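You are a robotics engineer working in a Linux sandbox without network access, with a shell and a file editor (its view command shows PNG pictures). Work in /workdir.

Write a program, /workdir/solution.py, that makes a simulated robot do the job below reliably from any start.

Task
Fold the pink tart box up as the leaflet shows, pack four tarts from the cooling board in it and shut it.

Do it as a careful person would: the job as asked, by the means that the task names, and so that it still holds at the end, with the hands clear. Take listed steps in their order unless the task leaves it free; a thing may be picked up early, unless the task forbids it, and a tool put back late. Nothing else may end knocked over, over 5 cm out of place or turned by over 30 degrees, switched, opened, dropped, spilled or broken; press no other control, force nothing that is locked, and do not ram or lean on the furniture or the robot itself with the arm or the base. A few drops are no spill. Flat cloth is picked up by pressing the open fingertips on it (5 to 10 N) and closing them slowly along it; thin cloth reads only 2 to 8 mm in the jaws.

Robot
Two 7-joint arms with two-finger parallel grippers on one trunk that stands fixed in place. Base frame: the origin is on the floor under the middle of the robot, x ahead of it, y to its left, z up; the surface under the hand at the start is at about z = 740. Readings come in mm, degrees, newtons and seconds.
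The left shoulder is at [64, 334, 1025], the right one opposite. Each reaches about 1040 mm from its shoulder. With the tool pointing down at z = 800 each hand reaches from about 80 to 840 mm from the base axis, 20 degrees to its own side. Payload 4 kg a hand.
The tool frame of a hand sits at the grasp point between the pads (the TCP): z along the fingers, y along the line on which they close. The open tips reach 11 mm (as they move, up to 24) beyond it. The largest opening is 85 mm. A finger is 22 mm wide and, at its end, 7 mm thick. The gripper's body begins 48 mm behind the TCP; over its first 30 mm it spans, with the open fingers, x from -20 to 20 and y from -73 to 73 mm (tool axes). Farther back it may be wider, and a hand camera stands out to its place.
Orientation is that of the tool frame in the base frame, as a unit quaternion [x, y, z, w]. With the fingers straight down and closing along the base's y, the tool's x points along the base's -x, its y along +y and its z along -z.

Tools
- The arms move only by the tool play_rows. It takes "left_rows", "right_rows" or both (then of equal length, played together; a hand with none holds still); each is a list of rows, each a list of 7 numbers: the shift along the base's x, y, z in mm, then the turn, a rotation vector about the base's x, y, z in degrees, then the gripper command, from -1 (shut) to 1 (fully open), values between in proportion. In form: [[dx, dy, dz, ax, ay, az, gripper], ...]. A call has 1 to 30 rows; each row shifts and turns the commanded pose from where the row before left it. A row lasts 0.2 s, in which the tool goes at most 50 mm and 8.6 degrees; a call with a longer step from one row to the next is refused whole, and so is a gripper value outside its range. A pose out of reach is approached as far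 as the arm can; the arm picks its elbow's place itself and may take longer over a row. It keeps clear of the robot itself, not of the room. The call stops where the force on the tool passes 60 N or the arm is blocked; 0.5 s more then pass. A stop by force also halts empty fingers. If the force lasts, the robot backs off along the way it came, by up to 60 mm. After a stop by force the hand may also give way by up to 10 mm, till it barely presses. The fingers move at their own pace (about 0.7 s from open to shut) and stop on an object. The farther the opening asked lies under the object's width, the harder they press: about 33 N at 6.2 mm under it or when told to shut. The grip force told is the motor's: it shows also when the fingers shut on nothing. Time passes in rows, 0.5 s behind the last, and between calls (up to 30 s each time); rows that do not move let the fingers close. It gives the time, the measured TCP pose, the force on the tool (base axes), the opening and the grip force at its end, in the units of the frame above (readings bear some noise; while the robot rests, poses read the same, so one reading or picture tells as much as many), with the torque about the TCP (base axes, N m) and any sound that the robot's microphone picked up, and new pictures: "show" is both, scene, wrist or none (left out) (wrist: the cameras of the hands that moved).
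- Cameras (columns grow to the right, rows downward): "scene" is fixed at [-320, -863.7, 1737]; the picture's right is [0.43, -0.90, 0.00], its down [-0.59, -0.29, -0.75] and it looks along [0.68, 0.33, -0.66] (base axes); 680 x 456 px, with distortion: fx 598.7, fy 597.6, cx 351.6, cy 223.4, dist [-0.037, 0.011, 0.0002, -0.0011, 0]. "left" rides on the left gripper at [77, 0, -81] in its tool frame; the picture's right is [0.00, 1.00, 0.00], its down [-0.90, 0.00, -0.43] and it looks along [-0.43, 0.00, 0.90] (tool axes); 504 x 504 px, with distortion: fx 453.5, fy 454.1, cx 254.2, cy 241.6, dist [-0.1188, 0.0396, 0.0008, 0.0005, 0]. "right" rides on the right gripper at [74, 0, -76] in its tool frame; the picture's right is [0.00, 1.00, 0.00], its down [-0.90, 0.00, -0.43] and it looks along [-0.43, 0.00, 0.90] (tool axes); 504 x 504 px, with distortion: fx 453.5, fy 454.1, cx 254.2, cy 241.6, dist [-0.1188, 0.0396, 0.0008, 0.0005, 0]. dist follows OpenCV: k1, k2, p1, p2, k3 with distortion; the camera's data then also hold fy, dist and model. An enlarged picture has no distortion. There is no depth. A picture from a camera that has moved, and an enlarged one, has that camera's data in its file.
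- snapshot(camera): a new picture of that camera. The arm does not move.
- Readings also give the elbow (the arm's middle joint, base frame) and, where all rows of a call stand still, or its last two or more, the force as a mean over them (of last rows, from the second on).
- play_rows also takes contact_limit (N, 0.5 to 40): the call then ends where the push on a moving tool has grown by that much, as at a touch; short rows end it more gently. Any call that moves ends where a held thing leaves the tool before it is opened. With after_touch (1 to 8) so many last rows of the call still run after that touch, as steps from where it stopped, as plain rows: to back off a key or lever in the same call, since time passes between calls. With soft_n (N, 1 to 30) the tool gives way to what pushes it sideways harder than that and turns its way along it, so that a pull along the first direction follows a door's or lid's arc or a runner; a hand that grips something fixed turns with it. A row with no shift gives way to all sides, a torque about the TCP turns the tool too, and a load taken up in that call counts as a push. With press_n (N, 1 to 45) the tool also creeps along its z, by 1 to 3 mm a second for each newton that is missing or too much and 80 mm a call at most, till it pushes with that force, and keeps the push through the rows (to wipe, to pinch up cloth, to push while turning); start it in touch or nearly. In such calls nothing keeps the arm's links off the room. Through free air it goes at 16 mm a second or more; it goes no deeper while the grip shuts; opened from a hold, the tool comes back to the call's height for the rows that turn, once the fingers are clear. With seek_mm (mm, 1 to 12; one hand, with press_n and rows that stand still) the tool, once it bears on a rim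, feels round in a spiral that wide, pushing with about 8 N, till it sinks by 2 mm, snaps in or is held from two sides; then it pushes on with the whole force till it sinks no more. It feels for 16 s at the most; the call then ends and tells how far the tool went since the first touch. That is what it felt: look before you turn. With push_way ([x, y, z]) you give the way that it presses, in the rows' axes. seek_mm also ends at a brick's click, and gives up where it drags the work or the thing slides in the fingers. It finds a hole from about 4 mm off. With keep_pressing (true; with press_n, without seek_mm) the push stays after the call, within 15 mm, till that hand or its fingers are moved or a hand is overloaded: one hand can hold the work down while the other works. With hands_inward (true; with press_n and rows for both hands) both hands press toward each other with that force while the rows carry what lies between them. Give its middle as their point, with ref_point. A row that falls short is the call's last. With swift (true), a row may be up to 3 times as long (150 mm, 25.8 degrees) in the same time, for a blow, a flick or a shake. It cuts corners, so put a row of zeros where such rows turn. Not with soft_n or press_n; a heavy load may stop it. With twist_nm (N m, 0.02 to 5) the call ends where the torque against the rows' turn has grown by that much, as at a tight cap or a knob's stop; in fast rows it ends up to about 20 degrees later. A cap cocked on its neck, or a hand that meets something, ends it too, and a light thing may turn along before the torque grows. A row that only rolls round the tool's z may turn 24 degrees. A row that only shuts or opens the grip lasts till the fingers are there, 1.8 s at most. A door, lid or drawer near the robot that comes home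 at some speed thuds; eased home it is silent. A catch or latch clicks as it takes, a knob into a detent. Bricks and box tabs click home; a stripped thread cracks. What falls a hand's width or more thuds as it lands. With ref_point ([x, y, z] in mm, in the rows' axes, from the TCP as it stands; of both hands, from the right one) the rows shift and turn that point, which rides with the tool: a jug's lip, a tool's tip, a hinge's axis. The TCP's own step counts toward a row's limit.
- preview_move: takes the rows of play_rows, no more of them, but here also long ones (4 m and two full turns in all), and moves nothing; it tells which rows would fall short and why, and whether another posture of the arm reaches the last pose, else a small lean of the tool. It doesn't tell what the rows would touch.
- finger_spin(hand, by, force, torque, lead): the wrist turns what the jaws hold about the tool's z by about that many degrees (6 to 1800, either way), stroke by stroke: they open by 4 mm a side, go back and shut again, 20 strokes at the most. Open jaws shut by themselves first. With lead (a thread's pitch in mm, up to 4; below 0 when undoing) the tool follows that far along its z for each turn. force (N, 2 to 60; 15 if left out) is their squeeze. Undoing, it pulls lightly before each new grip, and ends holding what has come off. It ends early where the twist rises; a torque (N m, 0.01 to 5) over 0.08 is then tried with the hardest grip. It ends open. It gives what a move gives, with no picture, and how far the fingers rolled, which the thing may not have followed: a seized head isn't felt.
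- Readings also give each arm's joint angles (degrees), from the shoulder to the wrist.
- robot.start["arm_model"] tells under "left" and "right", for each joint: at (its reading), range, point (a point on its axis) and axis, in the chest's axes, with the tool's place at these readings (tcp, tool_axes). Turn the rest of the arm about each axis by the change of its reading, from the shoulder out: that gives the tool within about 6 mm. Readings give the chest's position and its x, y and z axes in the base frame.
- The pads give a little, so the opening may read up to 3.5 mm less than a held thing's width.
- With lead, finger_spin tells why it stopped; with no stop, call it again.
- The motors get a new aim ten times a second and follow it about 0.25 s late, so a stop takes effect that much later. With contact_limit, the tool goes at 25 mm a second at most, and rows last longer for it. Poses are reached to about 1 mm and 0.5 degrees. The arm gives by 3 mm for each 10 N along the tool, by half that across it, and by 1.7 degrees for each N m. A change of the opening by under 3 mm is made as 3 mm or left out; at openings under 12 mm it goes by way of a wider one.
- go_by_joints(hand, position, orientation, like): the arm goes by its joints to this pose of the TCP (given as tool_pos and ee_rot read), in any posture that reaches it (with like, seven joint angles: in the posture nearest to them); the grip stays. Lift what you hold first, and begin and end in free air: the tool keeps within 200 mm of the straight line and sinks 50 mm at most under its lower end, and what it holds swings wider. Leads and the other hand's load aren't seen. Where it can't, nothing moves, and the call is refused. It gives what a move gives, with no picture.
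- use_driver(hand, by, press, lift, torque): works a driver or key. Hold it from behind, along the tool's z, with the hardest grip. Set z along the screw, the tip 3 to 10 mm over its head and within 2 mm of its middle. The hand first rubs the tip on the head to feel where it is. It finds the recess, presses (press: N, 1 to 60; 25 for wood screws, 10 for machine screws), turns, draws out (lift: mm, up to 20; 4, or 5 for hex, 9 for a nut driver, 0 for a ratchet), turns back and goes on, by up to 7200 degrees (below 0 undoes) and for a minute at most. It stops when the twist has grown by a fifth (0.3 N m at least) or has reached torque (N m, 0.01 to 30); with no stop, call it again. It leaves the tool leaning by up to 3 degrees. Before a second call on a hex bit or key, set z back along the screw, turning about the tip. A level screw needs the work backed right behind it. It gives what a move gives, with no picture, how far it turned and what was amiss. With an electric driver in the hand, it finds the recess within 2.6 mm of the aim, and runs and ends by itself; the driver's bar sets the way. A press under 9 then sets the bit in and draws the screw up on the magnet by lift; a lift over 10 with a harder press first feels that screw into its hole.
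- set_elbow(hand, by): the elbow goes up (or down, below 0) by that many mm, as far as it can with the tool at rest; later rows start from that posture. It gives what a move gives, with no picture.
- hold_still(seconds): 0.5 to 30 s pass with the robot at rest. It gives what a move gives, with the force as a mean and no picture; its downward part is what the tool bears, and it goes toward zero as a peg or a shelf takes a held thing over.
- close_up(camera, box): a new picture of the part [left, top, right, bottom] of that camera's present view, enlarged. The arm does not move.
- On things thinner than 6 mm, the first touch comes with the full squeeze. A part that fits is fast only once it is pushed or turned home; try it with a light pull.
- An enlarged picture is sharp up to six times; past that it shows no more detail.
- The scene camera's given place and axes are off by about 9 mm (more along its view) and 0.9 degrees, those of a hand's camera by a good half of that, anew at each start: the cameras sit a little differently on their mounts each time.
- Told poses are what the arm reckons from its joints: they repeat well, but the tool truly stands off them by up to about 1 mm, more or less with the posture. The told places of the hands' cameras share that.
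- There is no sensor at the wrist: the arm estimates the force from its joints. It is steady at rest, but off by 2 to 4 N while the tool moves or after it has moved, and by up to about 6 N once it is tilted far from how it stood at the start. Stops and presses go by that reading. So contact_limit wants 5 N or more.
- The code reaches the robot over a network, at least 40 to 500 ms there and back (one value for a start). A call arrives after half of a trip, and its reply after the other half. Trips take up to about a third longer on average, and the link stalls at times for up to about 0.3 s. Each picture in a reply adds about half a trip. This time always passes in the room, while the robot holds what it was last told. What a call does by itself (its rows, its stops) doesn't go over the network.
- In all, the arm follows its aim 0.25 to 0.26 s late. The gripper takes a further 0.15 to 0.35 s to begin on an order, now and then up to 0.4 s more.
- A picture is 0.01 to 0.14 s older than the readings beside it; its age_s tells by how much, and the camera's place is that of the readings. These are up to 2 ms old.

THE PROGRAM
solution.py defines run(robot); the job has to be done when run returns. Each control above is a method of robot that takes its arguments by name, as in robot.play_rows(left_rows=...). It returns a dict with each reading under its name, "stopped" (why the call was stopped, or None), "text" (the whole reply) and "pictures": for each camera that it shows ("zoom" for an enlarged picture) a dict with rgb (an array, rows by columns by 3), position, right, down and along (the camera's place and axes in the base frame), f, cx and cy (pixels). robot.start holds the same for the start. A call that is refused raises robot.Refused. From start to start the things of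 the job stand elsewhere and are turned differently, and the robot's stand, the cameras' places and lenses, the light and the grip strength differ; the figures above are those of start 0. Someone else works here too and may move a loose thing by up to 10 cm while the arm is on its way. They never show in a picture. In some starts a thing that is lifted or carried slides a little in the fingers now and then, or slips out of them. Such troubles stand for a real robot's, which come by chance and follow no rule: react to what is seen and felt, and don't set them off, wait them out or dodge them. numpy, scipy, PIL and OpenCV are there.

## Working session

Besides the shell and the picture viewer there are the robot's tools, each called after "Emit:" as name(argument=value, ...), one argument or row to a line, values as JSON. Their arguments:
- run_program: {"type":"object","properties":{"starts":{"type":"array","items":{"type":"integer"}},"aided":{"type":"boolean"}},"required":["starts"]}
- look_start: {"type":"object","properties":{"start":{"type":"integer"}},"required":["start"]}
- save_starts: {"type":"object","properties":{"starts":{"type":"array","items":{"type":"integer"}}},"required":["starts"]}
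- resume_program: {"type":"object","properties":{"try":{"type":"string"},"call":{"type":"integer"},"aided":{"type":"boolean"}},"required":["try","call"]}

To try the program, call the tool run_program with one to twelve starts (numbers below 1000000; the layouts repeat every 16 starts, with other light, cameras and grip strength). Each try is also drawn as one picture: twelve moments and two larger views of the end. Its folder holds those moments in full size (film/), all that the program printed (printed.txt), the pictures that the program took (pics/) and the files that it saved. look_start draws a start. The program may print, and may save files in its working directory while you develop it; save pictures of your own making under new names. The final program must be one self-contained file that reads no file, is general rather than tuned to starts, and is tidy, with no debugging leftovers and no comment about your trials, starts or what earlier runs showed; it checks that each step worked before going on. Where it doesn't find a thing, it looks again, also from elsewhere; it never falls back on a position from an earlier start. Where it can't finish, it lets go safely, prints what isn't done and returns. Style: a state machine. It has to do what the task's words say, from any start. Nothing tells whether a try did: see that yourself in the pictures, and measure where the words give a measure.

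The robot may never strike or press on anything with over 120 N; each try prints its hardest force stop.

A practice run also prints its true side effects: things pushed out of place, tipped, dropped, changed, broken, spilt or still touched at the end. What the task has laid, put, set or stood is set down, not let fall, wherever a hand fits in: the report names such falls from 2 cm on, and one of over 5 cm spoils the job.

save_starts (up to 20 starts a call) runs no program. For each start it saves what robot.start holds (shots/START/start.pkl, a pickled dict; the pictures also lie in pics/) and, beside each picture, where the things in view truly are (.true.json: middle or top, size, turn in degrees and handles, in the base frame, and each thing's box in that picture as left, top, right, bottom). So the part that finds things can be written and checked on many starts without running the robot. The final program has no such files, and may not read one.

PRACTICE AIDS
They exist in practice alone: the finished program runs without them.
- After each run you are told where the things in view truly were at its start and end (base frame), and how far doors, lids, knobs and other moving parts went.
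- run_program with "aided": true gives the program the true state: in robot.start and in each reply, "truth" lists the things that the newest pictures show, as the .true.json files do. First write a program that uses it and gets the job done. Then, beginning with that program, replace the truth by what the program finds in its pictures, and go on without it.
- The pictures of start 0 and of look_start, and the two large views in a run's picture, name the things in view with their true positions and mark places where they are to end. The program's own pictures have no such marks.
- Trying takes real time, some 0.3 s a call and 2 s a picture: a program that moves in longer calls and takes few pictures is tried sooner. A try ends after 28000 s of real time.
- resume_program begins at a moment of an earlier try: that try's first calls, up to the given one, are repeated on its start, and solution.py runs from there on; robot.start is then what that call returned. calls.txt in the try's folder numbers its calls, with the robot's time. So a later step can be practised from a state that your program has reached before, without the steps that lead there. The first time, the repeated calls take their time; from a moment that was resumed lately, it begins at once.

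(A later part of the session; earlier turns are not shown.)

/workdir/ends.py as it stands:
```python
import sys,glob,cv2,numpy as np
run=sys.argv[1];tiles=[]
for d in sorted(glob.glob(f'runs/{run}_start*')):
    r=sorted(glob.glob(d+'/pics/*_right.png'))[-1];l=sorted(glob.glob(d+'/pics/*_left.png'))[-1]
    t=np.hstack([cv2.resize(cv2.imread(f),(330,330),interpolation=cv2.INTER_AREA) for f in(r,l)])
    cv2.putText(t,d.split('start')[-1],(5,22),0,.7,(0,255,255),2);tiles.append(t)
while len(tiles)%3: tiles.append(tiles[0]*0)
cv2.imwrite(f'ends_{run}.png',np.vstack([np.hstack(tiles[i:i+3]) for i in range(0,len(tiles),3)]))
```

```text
truly, at the start (base frame, mm): pink tart box middle [563.0, -427.0, 741.0], turned 131.0 degrees; tart middle [901.0, -257.0, 759.0], turned 77.0 degrees; pink tart box inside top [562.0, -428.0, 743.0], turned 131.0 degrees; tart middle [795.0, -129.0, 759.0], turned 151.0 degrees; tart middle [848.0, -193.0, 759.0], turned 114.0 degrees; tart middle [955.0, -320.0, 759.0], turned 40.0 degrees; pink tart box back wall middle [485.0, -494.0, 741.0], turned to -0.0 degrees (shut 90.0, open 0.0); pink tart box right back ear middle [421.0, -420.0, 741.0], turned to 0.0 degrees (shut 90.0, open 0.0); pink tart box lid middle [411.0, -559.0, 741.0], turned to 0.0 degrees (shut 90.0, open 0.0); pink tart box right lid wing middle [351.0, -494.0, 741.0], turned to 0.0 degrees (shut 90.0, open 0.0); pink tart box left back ear middle [550.0, -568.0, 741.0], turned to 0.0 degrees (shut 90.0, open 0.0); pink tart box left lid wing middle [467.0, -627.0, 741.0], turned to 0.0 degrees (shut 90.0, open 0.0); pink tart box right side middle [499.0, -353.0, 741.0], turned to 0.0 degrees (shut 90.0, open 0.0); pink tart box left side middle [627.0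, -501.0, 741.0], turned to 0.0 degrees (shut 90.0, open 0.0); pink tart box lid flap middle [341.0, -620.0, 741.0], turned to 0.0 degrees (shut 90.0, open 0.0); pink tart box front wall middle [641.0, -359.0, 741.0], turned to -0.0 degrees (shut 90.0, open 0.0)
truly, at the end (base frame, mm): pink tart box middle [532.0, -377.0, 741.0], turned 134.0 degrees; pink tart box inside top [531.0, -378.0, 743.0], turned 134.0 degrees; pink tart box right side middle [478.0, -322.0, 763.0], turned to 90.2 degrees (shut 90.0, open 0.0); pink tart box right lid wing middle [479.0, -329.0, 768.0], turned to 94.6 degrees (shut 90.0, open 0.0); pink tart box wall top middle [588.0, -322.0, 785.0], turned to 82.9 degrees (shut 90.0, open 0.0); pink tart box lid flap middle [582.0, -327.0, 767.0], turned to 86.5 degrees (shut 90.0, open 0.0); pink tart box inner wall middle [585.0, -324.0, 764.0], turned to 96.1 degrees (shut 90.0, open 0.0); pink tart box front wall middle [590.0, -319.0, 763.0], turned to 89.4 degrees (shut 90.0, open 0.0); pink tart box lid middle [527.0, -382.0, 784.0], turned to 93.0 degrees (shut 90.0, open 0.0); pink tart box back wall middle [473.0, -434.0, 763.0], turned to 87.1 degrees (shut 90.0, open 0.0); pink tart box left back ear middle [512.0, -469.0, 763.0], turned to 89.3 degrees (shut 90.0, open 0.0); crate end middle [322.0, -767.0, 810.0], turned -135.0 degrees; pink tart box left lid wing middle [578.0, -430.0, 768.0], turned to 95.1 degrees (shut 90.0, open 0.0); crate end middle [296.0, -793.0, 810.0], turned -135.0 degrees; pink tart box left side middle [586.0, -431.0, 763.0], turned to 89.8 degrees (shut 90.0, open 0.0); cross divider middle [269.0, -820.0, 781.0], turned -135.0 degrees
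truly, parts that move: pink tart box back wall turns from 90 (shut) to 0 (open) degrees: -0 at the start, -0.1 to 90.6 on the way, 87.1 at the end; pink tart box right back ear turns from 90 (shut) to 0 (open) degrees: 0 at the start, -63.2 to 157 on the way, 89.4 at the end; pink tart box lid turns from 90 (shut) to 0 (open) degrees: 0 at the start, -2.4 to 93 on the way, 93 at the end; pink tart box right lid wing turns from 90 (shut) to 0 (open) degrees: 0 at the start, 0 to 160.7 on the way, 94.6 at the end; pink tart box left back ear turns from 90 (shut) to 0 (open) degrees: 0 at the start, -68.6 to 159 on the way, 89.3 at the end; pink tart box left lid wing turns from 90 (shut) to 0 (open) degrees: 0 at the start, 0 to 162.8 on the way, 95.1 at the end; pink tart box right side turns from 90 (shut) to 0 (open) degrees: 0 at the start, 0 to 155.7 on the way, 90.2 at the end; pink tart box left side turns from 90 (shut) to 0 (open) degrees: 0 at the start, -0.1 to 157.7 on the way, 89.8 at the end

start 241: the program ran to its end; ended at 969 s after 518 calls; force stops 0; side effects: none; picture: runs/097_start241/film.png
truly, at the start (base frame, mm): pink tart box middle [614.0, -383.0, 741.0], turned 117.0 degrees; tart middle [832.0, -213.0, 759.0], turned 148.0 degrees; pink tart box inside top [612.0, -384.0, 743.0], turned 117.0 degrees; tart middle [912.0, -236.0, 759.0], turned 111.0 degrees; tart middle [752.0, -190.0, 759.0], turned -175.0 degrees; tart middle [992.0, -259.0, 759.0], turned 74.0 degrees; pink tart box left lid wing middle [474.0, -555.0, 741.0], turned to 0.0 degrees (shut 90.0, open 0.0); pink tart box lid middle [435.0, -476.0, 741.0], turned to 0.0 degrees (shut 90.0, open 0.0); pink tart box left back ear middle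 [568.0, -517.0, 741.0], turned to 0.0 degrees (shut 90.0, open 0.0); pink tart box back wall middle [522.0, -430.0, 741.0], turned to -0.0 degrees (shut 90.0, open 0.0); pink tart box lid flap middle [352.0, -519.0, 741.0], turned to 0.0 degrees (shut 90.0, open 0.0); pink tart box right lid wing middle [392.0, -398.0, 741.0], turned to 0.0 degrees (shut 90.0, open 0.0); pink tart box right back ear middle [478.0, -343.0, 741.0], turned to 0.0 degrees (shut 90.0, open 0.0); pink tart box left side middle [659.0, -470.0, 741.0], turned to 0.0 degrees (shut 90.0, open 0.0); crate end middle [322.0, -767.0, 810.0], turned -135.0 degrees; tart box leaflet middle [682.0, -784.0, 873.0], turned -131.0 degrees
truly, at the end (base frame, mm): pink tart box middle [576.0, -332.0, 741.0], turned 134.0 degrees; pink tart box inside top [575.0, -333.0, 743.0], turned 134.0 degrees; pink tart box right side middle [523.0, -277.0, 763.0], turned to 90.3 degrees (shut 90.0, open 0.0); pink tart box right lid wing middle [524.0, -284.0, 768.0], turned to 94.4 degrees (shut 90.0, open 0.0); pink tart box wall top middle [632.0, -278.0, 785.0], turned to 82.8 degrees (shut 90.0, open 0.0); pink tart box right back ear middle [484.0, -350.0, 763.0], turned to 89.4 degrees (shut 90.0, open 0.0); pink tart box lid flap middle [627.0, -283.0, 767.0], turned to 86.4 degrees (shut 90.0, open 0.0); pink tart box inner wall middle [630.0, -280.0, 764.0], turned to 96.1 degrees (shut 90.0, open 0.0); pink tart box lid middle [571.0, -337.0, 784.0], turned to 93.0 degrees (shut 90.0, open 0.0); pink tart box front wall middle [635.0, -275.0, 763.0], turned to 89.4 degrees (shut 90.0, open 0.0); pink tart box back wall middle [517.0, -390.0, 763.0], turned to 87.1 degrees (shut 90.0, open 0.0);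 pink tart box left lid wing middle [622.0, -386.0, 768.0], turned to 95.7 degrees (shut 90.0, open 0.0); pink tart box left side middle [629.0, -387.0, 763.0], turned to 90.3 degrees (shut 90.0, open 0.0); crate end middle [322.0, -767.0, 810.0], turned -135.0 degrees; crate end middle [296.0, -793.0, 810.0], turned -135.0 degrees; cross divider middle [269.0, -820.0, 781.0], turned -135.0 degrees
truly, parts that move: pink tart box left lid wing turns from 90 (shut) to 0 (open) degrees: 0 at the start, 0 to 162.1 on the way, 95.7 at the end; pink tart box lid turns from 90 (shut) to 0 (open) degrees: 0 at the start, -2.4 to 93 on the way, 93 at the end; pink tart box left back ear turns from 90 (shut) to 0 (open) degrees: 0 at the start, -65.4 to 158.2 on the way, 89.4 at the end; pink tart box back wall turns from 90 (shut) to 0 (open) degrees: -0 at the start, -0 to 90.6 on the way, 87.1 at the end; pink tart box lid flap turns from 90 (shut) to 0 (open) degrees: 0 at the start, 0 to 109 on the way, 86.4 at the end; pink tart box right lid wing turns from 90 (shut) to 0 (open) degrees: 0 at the start, 0 to 161.1 on the way, 94.4 at the end; pink tart box right back ear turns from 90 (shut) to 0 (open) degrees: 0 at the start, -61.1 to 155.7 on the way, 89.4 at the end; pink tart box left side turns from 90 (shut) to 0 (open) degrees: 0 at the start, -0.1 to 156.5 on the way, 90.3 at the end

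start 242: the program ran to its end; ended at 1118 s after 568 calls; force stops 0; side effects: none; picture: runs/097_start242/film.png
truly, at the start (base frame, mm): pink tart box middle [645.0, 78.0, 741.0], turned -175.0 degrees; tart middle [762.0, 302.0, 759.0], turned 126.0 degrees; pink tart box inside top [646.0, 76.0, 743.0], turned -175.0 degrees; tart middle [679.0, 304.0, 759.0], turned 163.0 degrees; tart middle [596.0, 305.0, 759.0], turned -160.0 degrees; tart middle [845.0, 301.0, 759.0], turned 89.0 degrees; pink tart box right back ear middle [557.0, -33.0, 741.0], turned to 0.0 degrees (shut 90.0, open 0.0); pink tart box right side middle [548.0, 69.0, 741.0], turned to 0.0 degrees (shut 90.0, open 0.0); pink tart box right front ear middle [539.0, 174.0, 741.0], turned to -0.0 degrees (shut 90.0, open 0.0); pink tart box inner wall middle [632.0, 230.0, 741.0], turned to 0.0 degrees (shut 90.0, open 0.0); pink tart box right lid wing middle [576.0, -134.0, 741.0], turned to 0.0 degrees (shut 90.0, open 0.0); pink tart box wall top middle [634.0, 205.0, 741.0], turned to 0.0 degrees (shut 90.0, open 0.0); pink tart box front wall middle [636.0, 180.0, 741.0], turned to -0.0 degrees (shut 90.0, open 0.0); pink tart box back wall middle [655.0, -25.0, 741.0], turned to -0.0 degrees (shut 90.0, open 0.0); cooling board middle [720.0, 303.0, 745.0], turned 89.0 degrees; juice strainer middle [370.0, 585.0, 753.0], turned 0.0 degrees
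truly, at the end (base frame, mm): pink tart box middle [594.0, 42.0, 741.0], turned 180.0 degrees; pink tart box inside top [594.0, 40.0, 743.0], turned 180.0 degrees; pink tart box right side middle [517.0, 43.0, 763.0], turned to 90.2 degrees (shut 90.0, open 0.0); pink tart box right lid wing middle [523.0, 38.0, 767.0], turned to 92.9 degrees (shut 90.0, open 0.0); pink tart box wall top middle [594.0, 121.0, 785.0], turned to 82.1 degrees (shut 90.0, open 0.0); pink tart box lid flap middle [594.0, 112.0, 766.0], turned to 86.2 degrees (shut 90.0, open 0.0); pink tart box inner wall middle [594.0, 117.0, 764.0], turned to 96.9 degrees (shut 90.0, open 0.0); pink tart box front wall middle [594.0, 124.0, 763.0], turned to 89.4 degrees (shut 90.0, open 0.0); pink tart box lid middle [594.0, 35.0, 784.0], turned to 93.3 degrees (shut 90.0, open 0.0); crate end middle [720.0, -314.0, 810.0], turned -90.0 degrees; pink tart box back wall middle [593.0, -41.0, 763.0], turned to 87.1 degrees (shut 90.0, open 0.0); pink tart box left back ear middle [646.0, -37.0, 763.0], turned to 89.3 degrees (shut 90.0, open 0.0); crate end middle [720.0, -352.0, 810.0], turned -90.0 degrees; cross divider middle [720.0, -390.0, 781.0], turned -90.0 degrees; pink tart box left lid wing middle [664.0, 37.0, 767.0], turned to 95.3 degrees (shut 90.0, open 0.0); pink tart box left side middle [671.0, 42.0, 763.0], turned to 89.2 degrees (shut 90.0, open 0.0)
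truly, parts that move: pink tart box right back ear turns from 90 (shut) to 0 (open) degrees: 0 at the start, -62.7 to 156.1 on the way, 89.4 at the end; pink tart box right side turns from 90 (shut) to 0 (open) degrees: 0 at the start, 0 to 155.5 on the way, 90.2 at the end; pink tart box right front ear turns from 90 (shut) to 0 (open) degrees: -0 at the start, -62.8 to 144.2 on the way, 89.6 at the end; pink tart box inner wall turns from 90 (shut) to 0 (open) degrees: 0 at the start, 0 to 110.8 on the way, 96.9 at the end; pink tart box right lid wing turns from 90 (shut) to 0 (open) degrees: 0 at the start, 0 to 158.9 on the way, 92.9 at the end; pink tart box wall top turns from 90 (shut) to 0 (open) degrees: 0 at the start, 0 to 98.3 on the way, 82.1 at the end; pink tart box front wall turns from 90 (shut) to 0 (open) degrees: -0 at the start, -0 to 90.8 on the way, 89.4 at the end; pink tart box back wall turns from 90 (shut) to 0 (open) degrees: -0 at the start, -0.1 to 90.6 on the way, 87.1 at the end

start 243: the program ran to its end; ended at 958 s after 579 calls; force stops 0; side effects: none; picture: runs/097_start243/film.png
truly, at the start (base frame, mm): pink tart box middle [595.0, -510.0, 741.0], turned 122.0 degrees; tart middle [779.0, -236.0, 759.0], turned -121.0 degrees; pink tart box inside top [594.0, -511.0, 743.0], turned 122.0 degrees; tart middle [748.0, -159.0, 759.0], turned -158.0 degrees; tart middle [843.0, -389.0, 759.0], turned -47.0 degrees; tart middle [811.0, -312.0, 759.0], turned -84.0 degrees; pink tart box lid middle [424.0, -617.0, 741.0], turned to 0.0 degrees (shut 90.0, open 0.0); pink tart box back wall middle [507.0, -565.0, 741.0], turned to -0.0 degrees (shut 90.0, open 0.0); press base middle [590.0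, 428.0, 832.0], turned -45.0 degrees; pink tart box left lid wing middle [468.0, -693.0, 741.0], turned to 0.0 degrees (shut 90.0, open 0.0); pink tart box right lid wing middle [375.0, -543.0, 741.0], turned to 0.0 degrees (shut 90.0, open 0.0); crate end middle [287.0, -731.0, 810.0], turned -135.0 degrees; pink tart box left back ear middle [560.0, -648.0, 741.0], turned to 0.0 degrees (shut 90.0, open 0.0); pink tart box right back ear middle [456.0, -481.0, 741.0], turned to 0.0 degrees (shut 90.0, open 0.0); pink tart box lid flap middle [345.0, -666.0, 741.0], turned to 0.0 degrees (shut 90.0, open 0.0); crate end middle [260.0, -758.0, 810.0], turned -135.0 degrees
truly, at the end (base frame, mm): pink tart box middle [529.0, -307.0, 741.0], turned 135.0 degrees; pink tart box inside top [528.0, -308.0, 743.0], turned 135.0 degrees; pink tart box right side middle [475.0, -253.0, 763.0], turned to 90.0 degrees (shut 90.0, open 0.0); pink tart box right lid wing middle [475.0, -260.0, 768.0], turned to 92.1 degrees (shut 90.0, open 0.0); pink tart box wall top middle [584.0, -251.0, 785.0], turned to 81.0 degrees (shut 90.0, open 0.0); pink tart box lid flap middle [578.0, -257.0, 768.0], turned to 86.6 degrees (shut 90.0, open 0.0); pink tart box inner wall middle [582.0, -254.0, 764.0], turned to 97.9 degrees (shut 90.0, open 0.0); pink tart box front wall middle [587.0, -249.0, 763.0], turned to 89.4 degrees (shut 90.0, open 0.0); pink tart box lid middle [524.0, -312.0, 785.0], turned to 92.9 degrees (shut 90.0, open 0.0); pink tart box back wall middle [471.0, -366.0, 763.0], turned to 87.0 degrees (shut 90.0, open 0.0); pink tart box left back ear middle [511.0, -399.0, 763.0], turned to 89.3 degrees (shut 90.0, open 0.0); pink tart box left lid wing middle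 [576.0, -359.0, 768.0], turned to 96.0 degrees (shut 90.0, open 0.0); pink tart box left side middle [583.0, -361.0, 763.0], turned to 90.2 degrees (shut 90.0, open 0.0); crate end middle [287.0, -731.0, 810.0], turned -135.0 degrees; crate end middle [260.0, -758.0, 810.0], turned -135.0 degrees; cross divider middle [233.0, -785.0, 781.0], turned -135.0 degrees
truly, parts that move: pink tart box lid turns from 90 (shut) to 0 (open) degrees: 0 at the start, -2.5 to 92.9 on the way, 92.9 at the end; pink tart box back wall turns from 90 (shut) to 0 (open) degrees: -0 at the start, -0 to 90.6 on the way, 87 at the end; pink tart box left lid wing turns from 90 (shut) to 0 (open) degrees: 0 at the start, 0 to 163.2 on the way, 96 at the end; pink tart box right lid wing turns from 90 (shut) to 0 (open) degrees: 0 at the start, 0 to 156.8 on the way, 92.1 at the end; pink tart box left back ear turns from 90 (shut) to 0 (open) degrees: 0 at the start, -68.2 to 157.5 on the way, 89.3 at the end; pink tart box right back ear turns from 90 (shut) to 0 (open) degrees: 0 at the start, -57.7 to 156.3 on the way, 89.3 at the end; pink tart box lid flap turns from 90 (shut) to 0 (open) degrees: 0 at the start, 0 to 111 on the way, 86.6 at the end; pink tart box left side turns from 90 (shut) to 0 (open) degrees: 0 at the start, -0.1 to 157.7 on the way, 90.2 at the end
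```

```bash
cd /workdir && cp solution.py good_097.py && python ends.py 097 | head; cat picseq.py; grep -n "def fold_right_side" -B2 -A50 solution.py | head -120
```

```text
import sys,glob,cv2,numpy as np
d,a,b=sys.argv[1],int(sys.argv[2]),int(sys.argv[3]);tiles=[]
for f in sorted(glob.glob(f'runs/{d}/pics/*.png')):
    n=int(f.split('/')[-1].split('_')[0])
    if a<=n<=b:
        t=cv2.resize(cv2.imread(f),(220,220),interpolation=cv2.INTER_AREA);cv2.putText(t,f.split('/')[-1][:-4],(3,15),0,.5,(0,255,255),1);tiles.append(t)
while len(tiles)%9: tiles.append(tiles[0]*0)
cv2.imwrite('seq_%s.png'%d,np.vstack([np.hstack(tiles[i:i+9]) for i in range(0,len(tiles),9)]))
1668-        return 'fold_right_side'
1669-
1670:    def fold_right_side(self):
1671-        self.hold(self.right, -25, 20, 8, 180)
1672-        self.look(self.left, -20)
1673-        self.fold('right side', self.left, -20, self.lift_from_below)
1674-        return 'fold_left_side'
1675-
1676-    def fold_left_side(self):
1677-        self.hold(self.left, 10, -58, 38, -36)
1678-        self.look(self.right, 0)
1679-        self.fold('left side', self.right, 0, self.lift_by_edge)
1680-        return 'fold_back_ears'
1681-
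1682-    def fold_back_ears(self):
1683-        self.hold(self.left, 10, -58, 38, -36)
1684-        for ear in ('left back ear', 'right back ear'):
1685-            self.fold(ear, self.right, 20, self.swing_ear)
1686-        return 'fold_front_ears'
1687-
1688-    def fold_front_ears(self):
1689-        """Swing the ears in with the hand that reaches them, and set the sides upright."""
1690-        if self.left.strain(self.box, [Pose(vec(-120, -115, 45), tool())]) == 0:
1691-            arm = self.left
1692-            self.hold(self.right, 0, 58, 28, 90)
1693-        else:
1694-            arm = self.right
1695-            self.hold(self.left, 0, 58, 39, 18)
1696-        self.look(arm, -20)
1697-        for ear in ('left front ear', 'right front ear'):
1698-            self.fold(ear, arm, -20, self.swing_ear)
1699-        for side in ('left side', 'right side') * 2:
1700-            if self.state[side] < 87:
1701-                with self.working_on(arm, -20, {side: range(70, 100, 2)}):
1702-                    self.push_upright(arm, side)
1703-        return 'roll_front'
1704-
1705-    def roll_front(self):
1706-        """Raise the front wall, roll the inner wall over the ears and latch its tabs."""
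1707-        arm = self.left
1708-        self.hold(self.right, 0, 45, 14, 125)
1709-        self.look(arm, -60)
1710-        if self.state['front wall'] < 44:
1711-            with self.working_on(arm, -60, {'front wall': range(0, 90, 2)}):
1712-                self.raise_wall('front wall', 4)
1713-        if self.state['front wall'] < 44:
1714-            raise Failure('the front wall did not rise')
1715-        curls = {'front wall': range(18, 91, 6), 'wall top': (0, 26, 54, 80),
1716-                 'inner wall': range(-28, 101, 32)}
1717-        with self.working_on(arm, -40, curls):
1718-            lean = self.lean_jaws(ROLL_WAY, 20, 30, 42)
1719-            self.roll_inner_wall(lean)
1720-            self.pinch_inner_wall(lean)
```

View /workdir/ends_097.png

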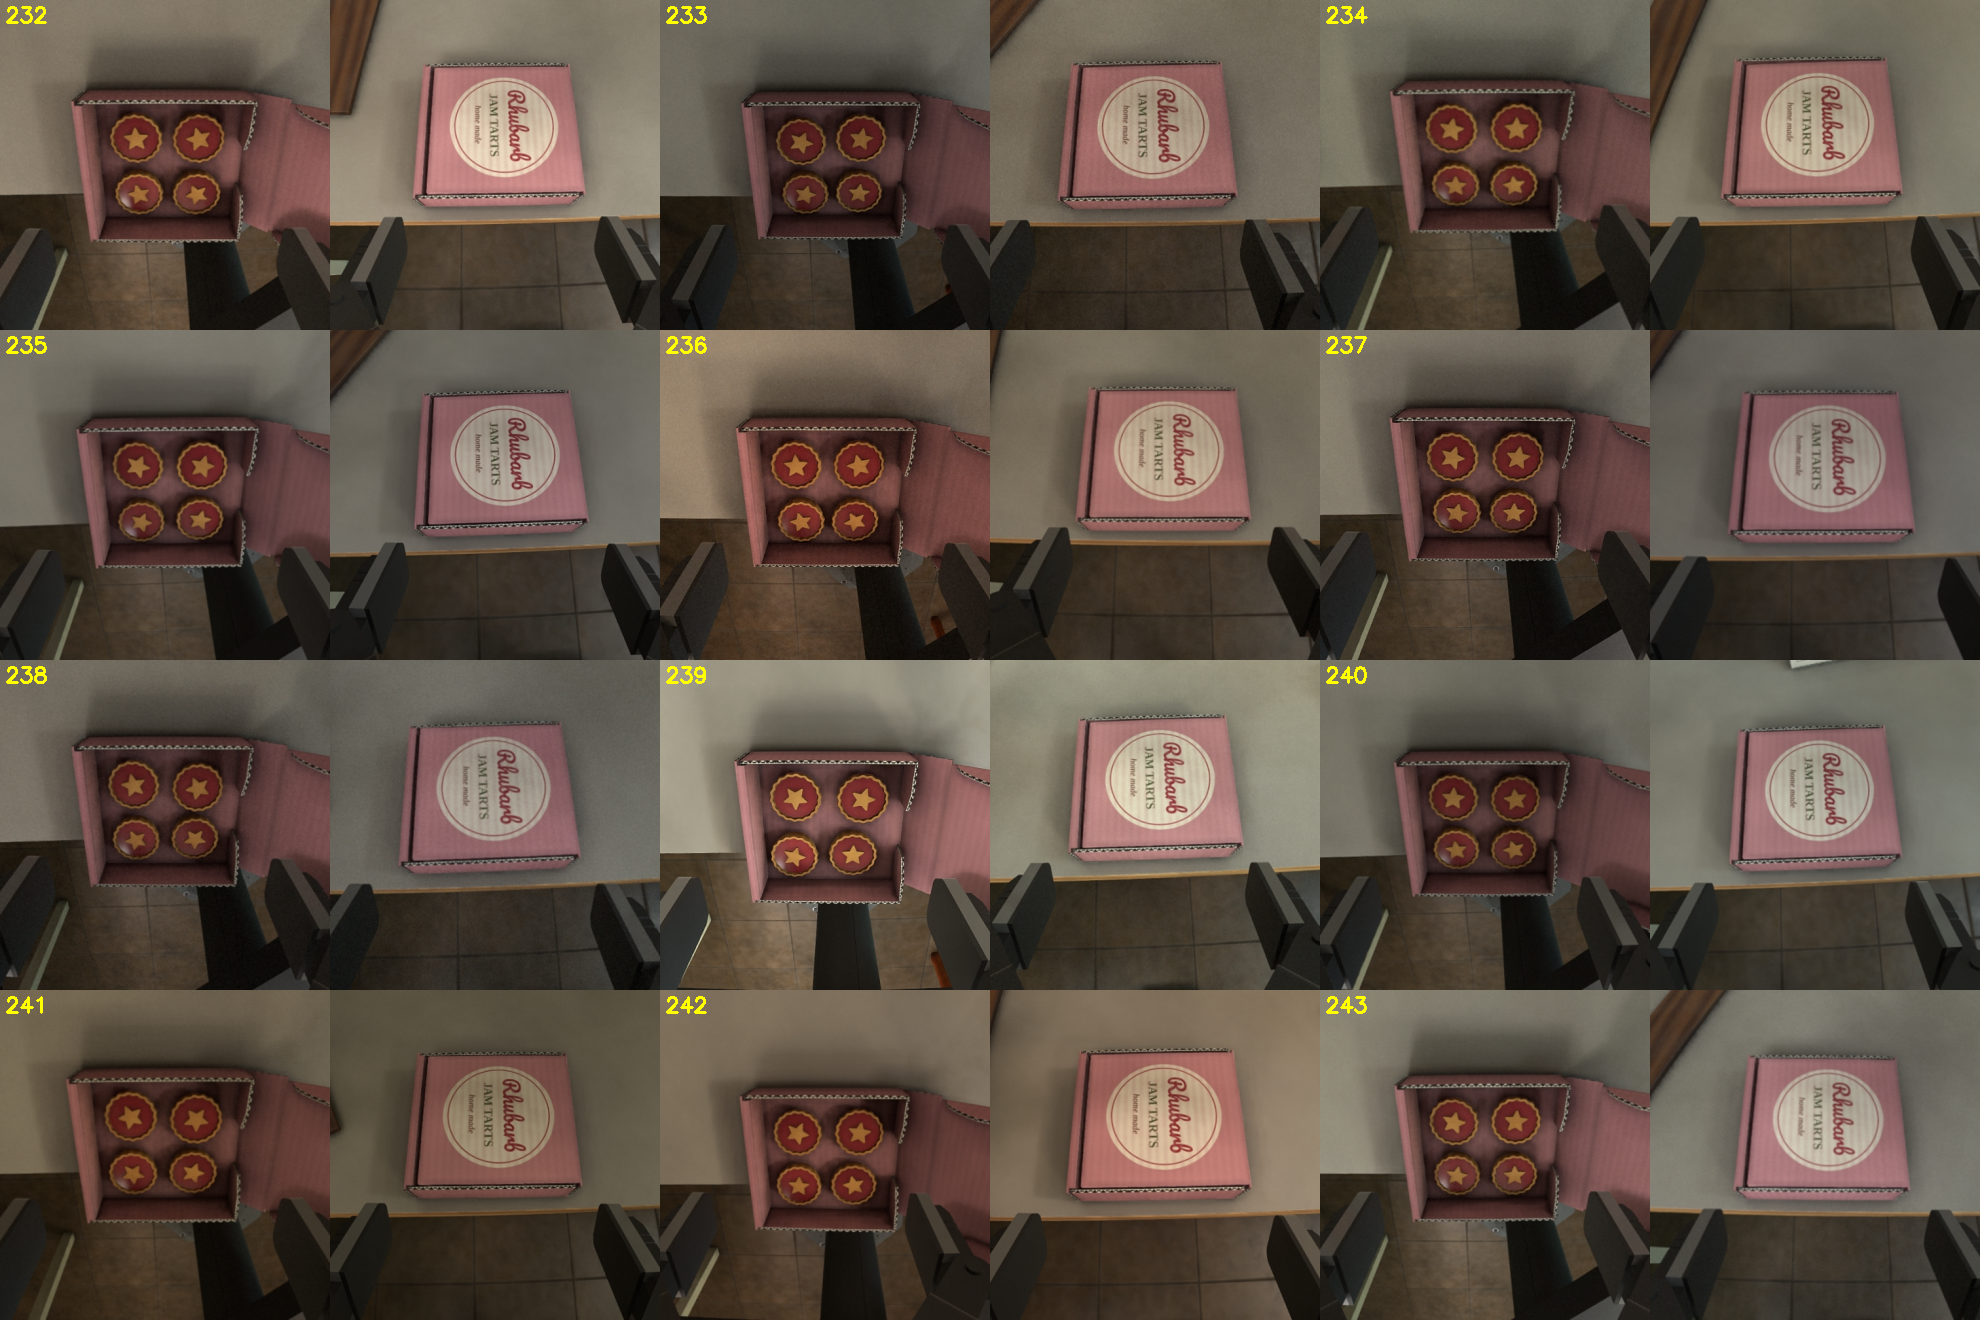

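```bash
cd /workdir && sed -n 60,135p runs/097_start232/calls.txt | tr '\n' ';' | cut -c1-2500; echo; python picseq.py 097_start232 40 135; sed -n 1100,1260p solution.py
```

```text
60 110.1 s snapshot;61 114.2 s play_rows;62 115.3 s play_rows;63 116.5 s play_rows;64 117.4 s play_rows;65 119.5 s play_rows;66 120.8 s play_rows;67 123.7 s play_rows;68 123.8 s snapshot;69 127.3 s play_rows;70 127.4 s snapshot;71 132.6 s play_rows;72 132.8 s snapshot;73 134.7 s set_elbow;74 138.4 s play_rows;75 138.6 s snapshot;76 140.7 s play_rows;77 144.0 s play_rows;78 144.2 s snapshot;79 145.8 s play_rows;80 146.0 s snapshot;81 148.6 s set_elbow;82 150.7 s play_rows;83 152.3 s preview_move;84 154.4 s play_rows;85 154.6 s snapshot;86 155.0 s preview_move;87 156.5 s play_rows;88 160.7 s play_rows;89 162.6 s play_rows;90 163.9 s play_rows;91 164.1 s preview_move;92 165.6 s play_rows;93 165.7 s snapshot;94 166.3 s preview_move;95 168.1 s play_rows;96 169.2 s play_rows;97 171.4 s play_rows;98 176.5 s play_rows;99 177.6 s play_rows;100 179.2 s play_rows;101 180.7 s play_rows;102 182.5 s play_rows;103 184.6 s play_rows;104 186.1 s play_rows;105 186.3 s preview_move;106 188.5 s play_rows;107 188.7 s snapshot;108 192.2 s preview_move;109 193.6 s play_rows;110 197.8 s play_rows;111 199.7 s play_rows;112 201.0 s play_rows;113 201.1 s preview_move;114 203.4 s play_rows;115 203.5 s snapshot;116 206.7 s preview_move;117 209.1 s play_rows;118 210.2 s play_rows;119 212.2 s play_rows;120 215.7 s play_rows;121 216.9 s play_rows;122 218.2 s play_rows;123 219.5 s play_rows;124 220.8 s play_rows;125 224.5 s hold_still;126 226.5 s play_rows;127 227.5 s play_rows;128 227.7 s preview_move;129 229.3 s play_rows;130 229.5 s snapshot;131 234.0 s play_rows;132 236.0 s play_rows;133 236.2 s preview_move;134 237.4 s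 play_rows;135 237.6 s snapshot;

        if arm is self.right:
            point = vec(-65, y, 200)
            axes = self.upright(self.box, [point])
        else:
            point = vec(115, y, 185)
            axes = arm.stance(self.box, [point], (45, 35, 55), (0, -35, 25))
        return backed(Pose(point, axes, WIDE), TIP)

    def look(self, arm, y):
        """Look at the box from the hand's station, and from elsewhere if it is not seen there."""
        arm.rise(self.box, 130)
        for shift in (0, 70, -70):
            self.approach(arm, self.box, [self.station(arm, y + shift)])
            view = self.picture(arm.side)
            if self.sight.track(view):
                break
        else:
            raise Astray('the box was not recognised')
        for holder in (self.left, self.right):
            if holder.holding:
                position, axes, _ = holder.pose(self.box)
                if np.linalg.norm((position + lowest_point(axes))[:2] - holder.holding) > 14:
                    raise Failure('the box has slid under the holding fingers')
                if not self.placed_within(28):
                    raise Astray('the box has turned under the holding fingers')
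        return view

    @contextmanager
    def working_on(self, arm, y, *ranges):
        """Measure the hinges after the work. If it fails, later pictures search for them."""
        self.sight.unsure = ranges
        yield
        self.look(arm, y)
        self.sight.unsure = ()

    def calibrate_on(self, views, spread):
        """Fit the box's place and the cameras' mounts to several views."""
        before, free = dict(self.state), {'x': spread, 'y': spread, 'yaw': spread / 3}
        for view in views:
            free.update(mount_spreads(view.camera))
        if min(self.sight.fit(views, free, (24, 16, 10, 6, 3, 2, 2))) < 0.5:
            self.state.clear()
            self.state.update(before)
            raise Failure('the views of the box disagree')

    def park(self, arm):
        """Take a hand to its waiting place, beside where the box belongs at the table's edge."""
        table = self.table.frame
        berth = Frame(table.to_base((-OVERHANG_EDGE, *table.from_base(self.box.origin)[1:])), table.yaw)
        if arm is self.left:
            point = vec(190, -70, 150)
            axes = arm.stance(berth, [point], (40, 20, 55), (0, -20, 40))
        else:
            point = vec(-20, 235, 270)
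            axes = self.upright(berth, [point])
        if np.linalg.norm(arm.pose(berth).position - point) > 20:
            arm.rise(berth, 130)
            arm.travel(berth, Pose(point, axes))
        if abs(arm.read('joint angles')[2]) > 100:
            arm.straighten()

    def approach(self, arm, frame, way):
        """Travel to the first of these poses, in a posture from which the others are in reach."""
        for remedy in (lambda: self.park(arm), lambda: arm.straighten(turn_over=True), arm.straighten):
            if arm.reaches(frame, way):
                break
            remedy()
        arm.travel(frame, way[0])

    def stand_aside(self):
        """Take the left hand away from the table."""
        arm, point = self.left, vec(300, 300, self.state['z'] + 310)
        if np.linalg.norm(arm.pose().position - point) > 20:
            aside = Pose(point, tool(20, arm.homeward(BASE, point)))
            if self.table is None:
                arm.travel(BASE, aside)
            else:
                self.approach(arm, BASE, [aside])

    def edge_at(self, y):
        """The box frame x of the table's edge at this y."""
        inside, further = self.table.frame.from_base(self.box.to_base([(0, y, 0), (1, y, 0)]))[:, 0]
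        return -inside / (further - inside)

    def placed_within(self, tolerance):
        return all(abs(self.edge_at(y) - OVERHANG_EDGE) < tolerance for y in (-130, 130))

    # ---- touching

    def probe(self, frame, pose):
        """Lower the shut right fingers onto the surface that they would just touch in this pose.
        Returns its height in the base frame."""
        arm = self.right
        arm.move(frame, [shifted(pose, 0, 0, 9)])
        for depth in (3, 7, 11):
            arm.move(frame, [shifted(pose, 0, 0, -depth), PAUSE], step=6)
            found = arm.pose(frame)
            if found.position[2] > pose.position[2] - depth + 1.2:
                return frame.origin[2] + found.position[2] + (TIP_CORNERS @ found.axes.T)[:, 2].min()
        raise Failure('the fingers found no surface')

    def touch_table(self, frame, pose):
        """Returns the height in this frame at which the right fingers meet the bare table."""
        height = self.probe(frame, pose)
        if height > self.state['z'] + 2:
            raise Failure('the fingers came down on something')
        return height - frame.origin[2]

    # ---- holding and folding

    def hold(self, arm, x, y, tilt, toward):
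        """Press the card onto the table with shut fingers, and keep pressing."""
        if arm.holding == (x, y):
            return
        self.park(arm.other)
        self.look(arm, y)
        if not self.placed_within(18):
            raise Astray('the box has left its place at the edge')
        points = [(x, y, 0), (x, y, 90)]
        if arm is self.right:
            axes = arm.stance(self.box, points, (tilt, 0, tilt), (toward, toward, toward), 180)
        else:
            axes = arm.stance(self.box, points, tilt + vec(0, -4, 4), toward + vec(0, -10, 10))
        spot = Pose(vec(x, y, CARD) - lowest_point(axes), axes, 0)
        self.approach(arm, self.box, [shifted(spot, 0, 0, 90), spot])
        self.press_down(arm, spot)
        arm.holding = x, y

    def press_down(self, arm, spot):
        """Press on a spot and ease the sideways drag. An arm that is far stretched and gives too
        much presses less."""
        box = self.box
        if arm.touches(box, shifted(spot, 0, 0, 2.5), 10):
            raise Failure('the holding fingers met something on their way down')
        before = arm.force(box)
        for force in HOLDING_FORCES:
            press = dict(press_n=force, push_way=[0, 0, -1], keep_pressing=True)
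            try:
                arm.move(box, [PAUSE] * 6, **press)
                drag = (arm.force(box) - before) * (0.35, 0.35, 0)
                arm.move(BASE, [Pose(arm.position + box.axes @ drag), PAUSE, PAUSE], **press)
                break
            except Failure as failure:
                if 'blocked' not in str(failure) or force == HOLDING_FORCES[-1]:
                    raise
        arm.settle()
        if abs(arm.pose(box).position[2] - spot.position[2]) > 5:
            raise Failure('the holding fingers are not on the card')

    def overfold(self, arm, crease, axes, start, peak):
        """Carry a panel on to its peak angle, making up for the arm's give, and let it set."""
        box, radius = self.box, crease.length - 7
        way = [crease.touch(axes, angle, radius) for angle in np.arange(peak, start, -8.0)[::-1]]
        give = crease.directions(peak)[1] * (0.62, 0.62, 0.33)
        force = 4.0
        arm.move(box, way + [shifted(way[-1], *(give * force))], step=10)
        for _ in range(4):
            force = np.clip(force + 1.5 * (peak - crease.angle_at(arm.pose(box))), 0, 22)
            arm.move(box, [shifted(way[-1], *(give * force)), PAUSE, PAUSE])
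        arm.wait(3)
        back = [crease.touch(axes, peak - less, radius) for less in (15, 35, 55, 70)]
```

View /workdir/seq_097_start232.png

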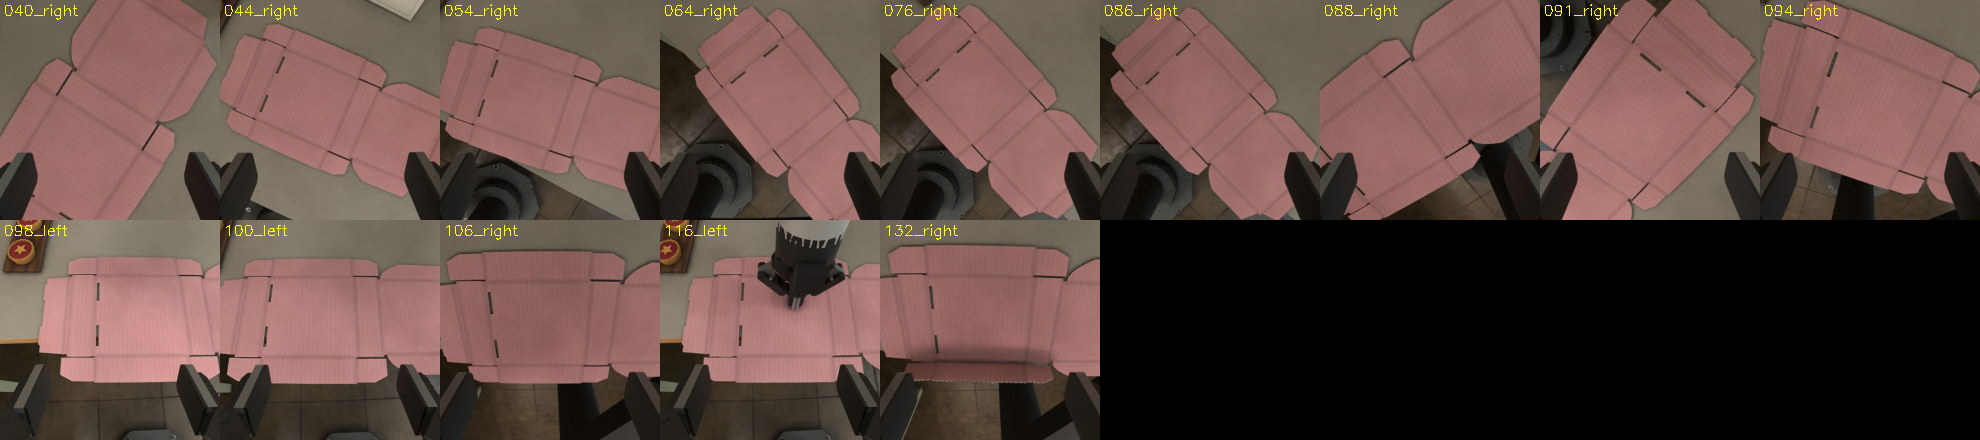

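```bash
cd /workdir && sed -n 1260,1330p solution.py; cat > ex1.py <<'EOF'
def run(robot):
    s = robot.start
    print(s['text'][:1500])
    robot.snapshot(camera='scene')
    robot.snapshot(camera='left')
    robot.snapshot(camera='right')
EOF
cp ex1.py solution.py
```

```text
        back = [crease.touch(axes, peak - less, radius) for less in (15, 35, 55, 70)]
        arm.move(box, back + [shifted(back[-1], *(crease.out * 25 + UP * 50))])

    def fold(self, name, arm, y, stroke):
        """Repeat a stroke until the panel is seen to rest where it should. A stroke returns whether
        it reached the peak angle; after one that did, the next goes further."""
        least, rest, peak, utmost = next(fold for kind, fold in FOLDS.items() if name.endswith(kind))
        ears = carried_by([name])[1:]
        scans = [{hinge: range(-55 if 'ear' in hinge else 0, 125, 3)} for hinge in (name, *ears)]
        if 'ear' in name:
            scans.insert(0, {PANELS[name].parent: range(70, 130, 3)})
        peaked = False
        for attempt in range(6):
            angle = self.state[name]
            if angle >= least:
                return
            if attempt == 5:
                raise Failure(f'the {name} does not stay folded')
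            if peaked and angle > least - 25:
                peak = min(peak + (rest - angle) / KEPT_SHARE, utmost)
            with self.working_on(arm, y, *scans):
                peaked = stroke(arm, name, angle, peak)
                self.state.update({name: rest, **dict.fromkeys(ears, EARS_BENT_BACK * peaked)})

    def lift_from_below(self, arm, name, angle, peak):
        """Fold a panel that overhangs the table. At the wing the hand keeps off the robot's stand."""
        box, panel = self.box, PANELS[name]
        y, headings = {'right side': (-10, (0, -35, 25)), 'right wing': (172, (-40, -45, 25))}[name]
        x = panel.hinge[0]
        crease = Crease((x, y, CARD / 2), panel.out, UP, panel.length)
        axes = arm.stance(box, [(x - 30, y, 20), (x + 75, y, -10), (x + 75, y, 80)], (50, 46, 56), headings)
        start = angle - (10 if angle < 20 else 20)
        under = crease.touch(axes, start, panel.length - 8)._replace(opening=0)
        beside = shifted(backed(under, 20), 16, 0, 0)
        self.approach(arm, box, [shifted(beside, 10, 0, 77), beside, under,
                                 crease.touch(axes, peak, panel.length - 7)])
        arm.move(box, [beside])
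        if arm.touches(box, under, 10):
            raise Failure(f'the finger could not get under the {name}')
        self.overfold(arm, crease, axes, start, peak)
        return True

    def lift_by_edge(self, arm, name, angle, peak):
        """Rub a flat panel's edge up off the table, in line with the holding hand, then fold the
        panel on beside that hand."""
        box, panel = self.box, PANELS[name]
        along = np.abs(np.cross(panel.out, UP))
        first, second = {'left side': (-50, 45), 'left wing': (195, 232), 'flap': (-10, -20)}[name]
        foot, out, length = panel.hinge * np.abs(panel.out), panel.out, panel.length
        floor = 0.0

        def stance(place):
            points = [foot + along * place + out * (length + 10) + UP * z for z in (0, 110)]
            return arm.stance(box, points, (0, -10, 26), [bearing(along)] * 3, bearing(out))

        def at_edge(place, reach, z):
            corners = TIP_CORNERS @ axes.T
            position = foot + along * (place - corners.mean(0) @ along)
            return Pose(position + out * (reach - (corners @ out).min())
                        + UP * (z + floor - corners[:, 2].min()), axes, 0)

        def on_arc(place, degrees, squeeze, sink=0):
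            c, s = cos_sin(degrees)
            return at_edge(place, length * c - squeeze, length * s - 1 - degrees / 15 - sink)

        if angle < 14:
            axes = stance(first)
            arm.travel(box, at_edge(first, length + 8, 175))
            floor = self.touch_table(box, at_edge(first, length + 8, 0))
            most = min(14 + self.rubs[name], 16)
            self.rubs[name] += 1
```

Emit:
resume_program(
  try="097_start232",
  call=99,
)

```text
start 232: the program ran to its end; ended at 178 s after 3 calls; force stops 1, the hardest at 60 N; side effects: tart box is still touched; tart box right side is still touched; picture: runs/098_start232/film.png
truly, at the start (base frame, mm): pink tart box middle [576.0, -472.0, 741.0], turned 136.0 degrees; tart middle [826.0, -357.0, 759.0], turned 78.0 degrees; pink tart box inside top [574.0, -474.0, 743.0], turned 136.0 degrees; tart middle [881.0, -419.0, 759.0], turned 41.0 degrees; tart middle [772.0, -294.0, 759.0], turned 115.0 degrees; tart middle [717.0, -232.0, 759.0], turned 152.0 degrees; pink tart box right back ear middle [434.0, -478.0, 741.0], turned to 0.0 degrees (shut 90.0, open 0.0); pink tart box right lid wing middle [370.0, -558.0, 741.0], turned to 0.0 degrees (shut 90.0, open 0.0); pink tart box back wall middle [504.0, -547.0, 741.0], turned to -0.0 degrees (shut 90.0, open 0.0); pink tart box right side middle [505.0, -404.0, 741.0], turned to 0.0 degrees (shut 90.0, open 0.0); pink tart box lid middle [436.0, -617.0, 741.0], turned to 0.0 degrees (shut 90.0, open 0.0); crate end middle [287.0, -731.0, 810.0], turned -135.0 degrees; pink tart box lid flap middle [371.0, -685.0, 741.0], turned to 0.0 degrees (shut 90.0, open 0.0); pink tart box left lid wing middle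 [498.0, -681.0, 741.0], turned to 0.0 degrees (shut 90.0, open 0.0); pink tart box left back ear middle [575.0, -614.0, 741.0], turned to 0.0 degrees (shut 90.0, open 0.0); pink tart box right front ear middle [578.0, -328.0, 741.0], turned to -0.0 degrees (shut 90.0, open 0.0)
truly, at the end (base frame, mm): pink tart box middle [474.0, -303.0, 741.0], turned 132.0 degrees; tart middle [826.0, -357.0, 759.0], turned 78.0 degrees; pink tart box inside top [473.0, -304.0, 743.0], turned 132.0 degrees; tart middle [881.0, -419.0, 759.0], turned 41.0 degrees; tart middle [772.0, -294.0, 759.0], turned 115.0 degrees; tart middle [717.0, -232.0, 759.0], turned 152.0 degrees; pink tart box right side middle [434.0, -258.0, 756.0], turned to 136.8 degrees (shut 90.0, open 0.0); pink tart box back wall middle [397.0, -372.0, 742.0], turned to 0.2 degrees (shut 90.0, open 0.0); pink tart box left side middle [540.0, -376.0, 742.0], turned to 0.2 degrees (shut 90.0, open 0.0); pink tart box right front ear middle [510.0, -186.0, 759.0], turned to -8.4 degrees (shut 90.0, open 0.0); pink tart box right back ear middle [356.0, -324.0, 759.0], turned to -8.5 degrees (shut 90.0, open 0.0); pink tart box left back ear middle [463.0, -444.0, 742.0], turned to 0.5 degrees (shut 90.0, open 0.0); pink tart box front wall middle [551.0, -234.0, 742.0], turned to 0.3 degrees (shut 90.0, open 0.0); pink tart box wall top middle [570.0, -218.0, 742.0], turned to -0.0 degrees (shut 90.0, open 0.0); pink tart box left front ear middle [618.0, -306.0, 742.0], turned to 0.1 degrees (shut 90.0, open 0.0); pink tart box inner wall middle [588.0, -201.0, 742.0], turned to -0.0 degrees (shut 90.0, open 0.0)
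truly, parts that move: pink tart box right back ear turns from 90 (shut) to 0 (open) degrees: 0 at the start, -17.2 to 0 on the way, -8.5 at the end; pink tart box right lid wing turns from 90 (shut) to 0 (open) degrees: 0 at the start, 0 to 0 on the way, 0 at the end; pink tart box back wall turns from 90 (shut) to 0 (open) degrees: -0 at the start, -0 to 0.2 on the way, 0.2 at the end; pink tart box right side turns from 90 (shut) to 0 (open) degrees: 0 at the start, 0 to 143.3 on the way, 136.8 at the end; pink tart box lid turns from 90 (shut) to 0 (open) degrees: 0 at the start, 0 to 0 on the way, 0 at the end; pink tart box lid flap turns from 90 (shut) to 0 (open) degrees: 0 at the start, 0 to 0 on the way, -0 at the end; pink tart box left lid wing turns from 90 (shut) to 0 (open) degrees: 0 at the start, 0 to 0 on the way, 0 at the end; pink tart box left back ear turns from 90 (shut) to 0 (open) degrees: 0 at the start, 0 to 0.5 on the way, 0.5 at the end
clock: 177.6
left_tool_pos: [438.8, -249.4, 789.8]
left_ee_rot: [0.833, -0.359, 0.387, 0.168]
left_force: [0.1, -0.2, 3.0]
left_mean force: [-11.02, 13.41, 11.32]
left_torque: [0.14, -0.2, -0.16]
left_width: 0.0
left_finger_force: 15.7
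left_joint angles: [46.5, 56.4, -23.7, 102.9, 140.7, 37.3, -139.8]
left_elbow: [304.0, 80.8, 1260.1]
right_tool_pos: [470.4, -324.4, 768.1]
right_ee_rot: [0.915, -0.398, -0.054, -0.029]
right_force: [-0.1, 0.5, 2.4]
right_mean force: [-2.02, -2.56, 47.82]
right_torque: [-0.34, 0.05, -0.11]
right_width: 0.0
right_finger_force: 16.1
right_joint angles: [3.3, 40.6, 9.8, 108.9, -19.2, 37.4, -26.6]
right_elbow: [333.8, -320.0, 1344.0]
left joints allow a turn about the tool's z of: [360.0, -130.0]
chest position: [-0.0, -0.0, 1024.8]
chest axes: [[1.0, 0.0, 0.0001], [0.0, 1.0, 0.0], [-0.0001, 0.0, 1.0]]
stops so far: 1, the hardest at 60 N
stopped in row 3 (right hand): the force on the tool passed its limit at 60 N (the readings are from after the stop); the commanded pose is now the measured one
```

```bash
cd /workdir && cp good_097.py solution.py; ls runs/098_start232/pics | tail -5
```

```text
125_scene.png
126_left.json
126_left.png
127_right.json
127_right.png
```

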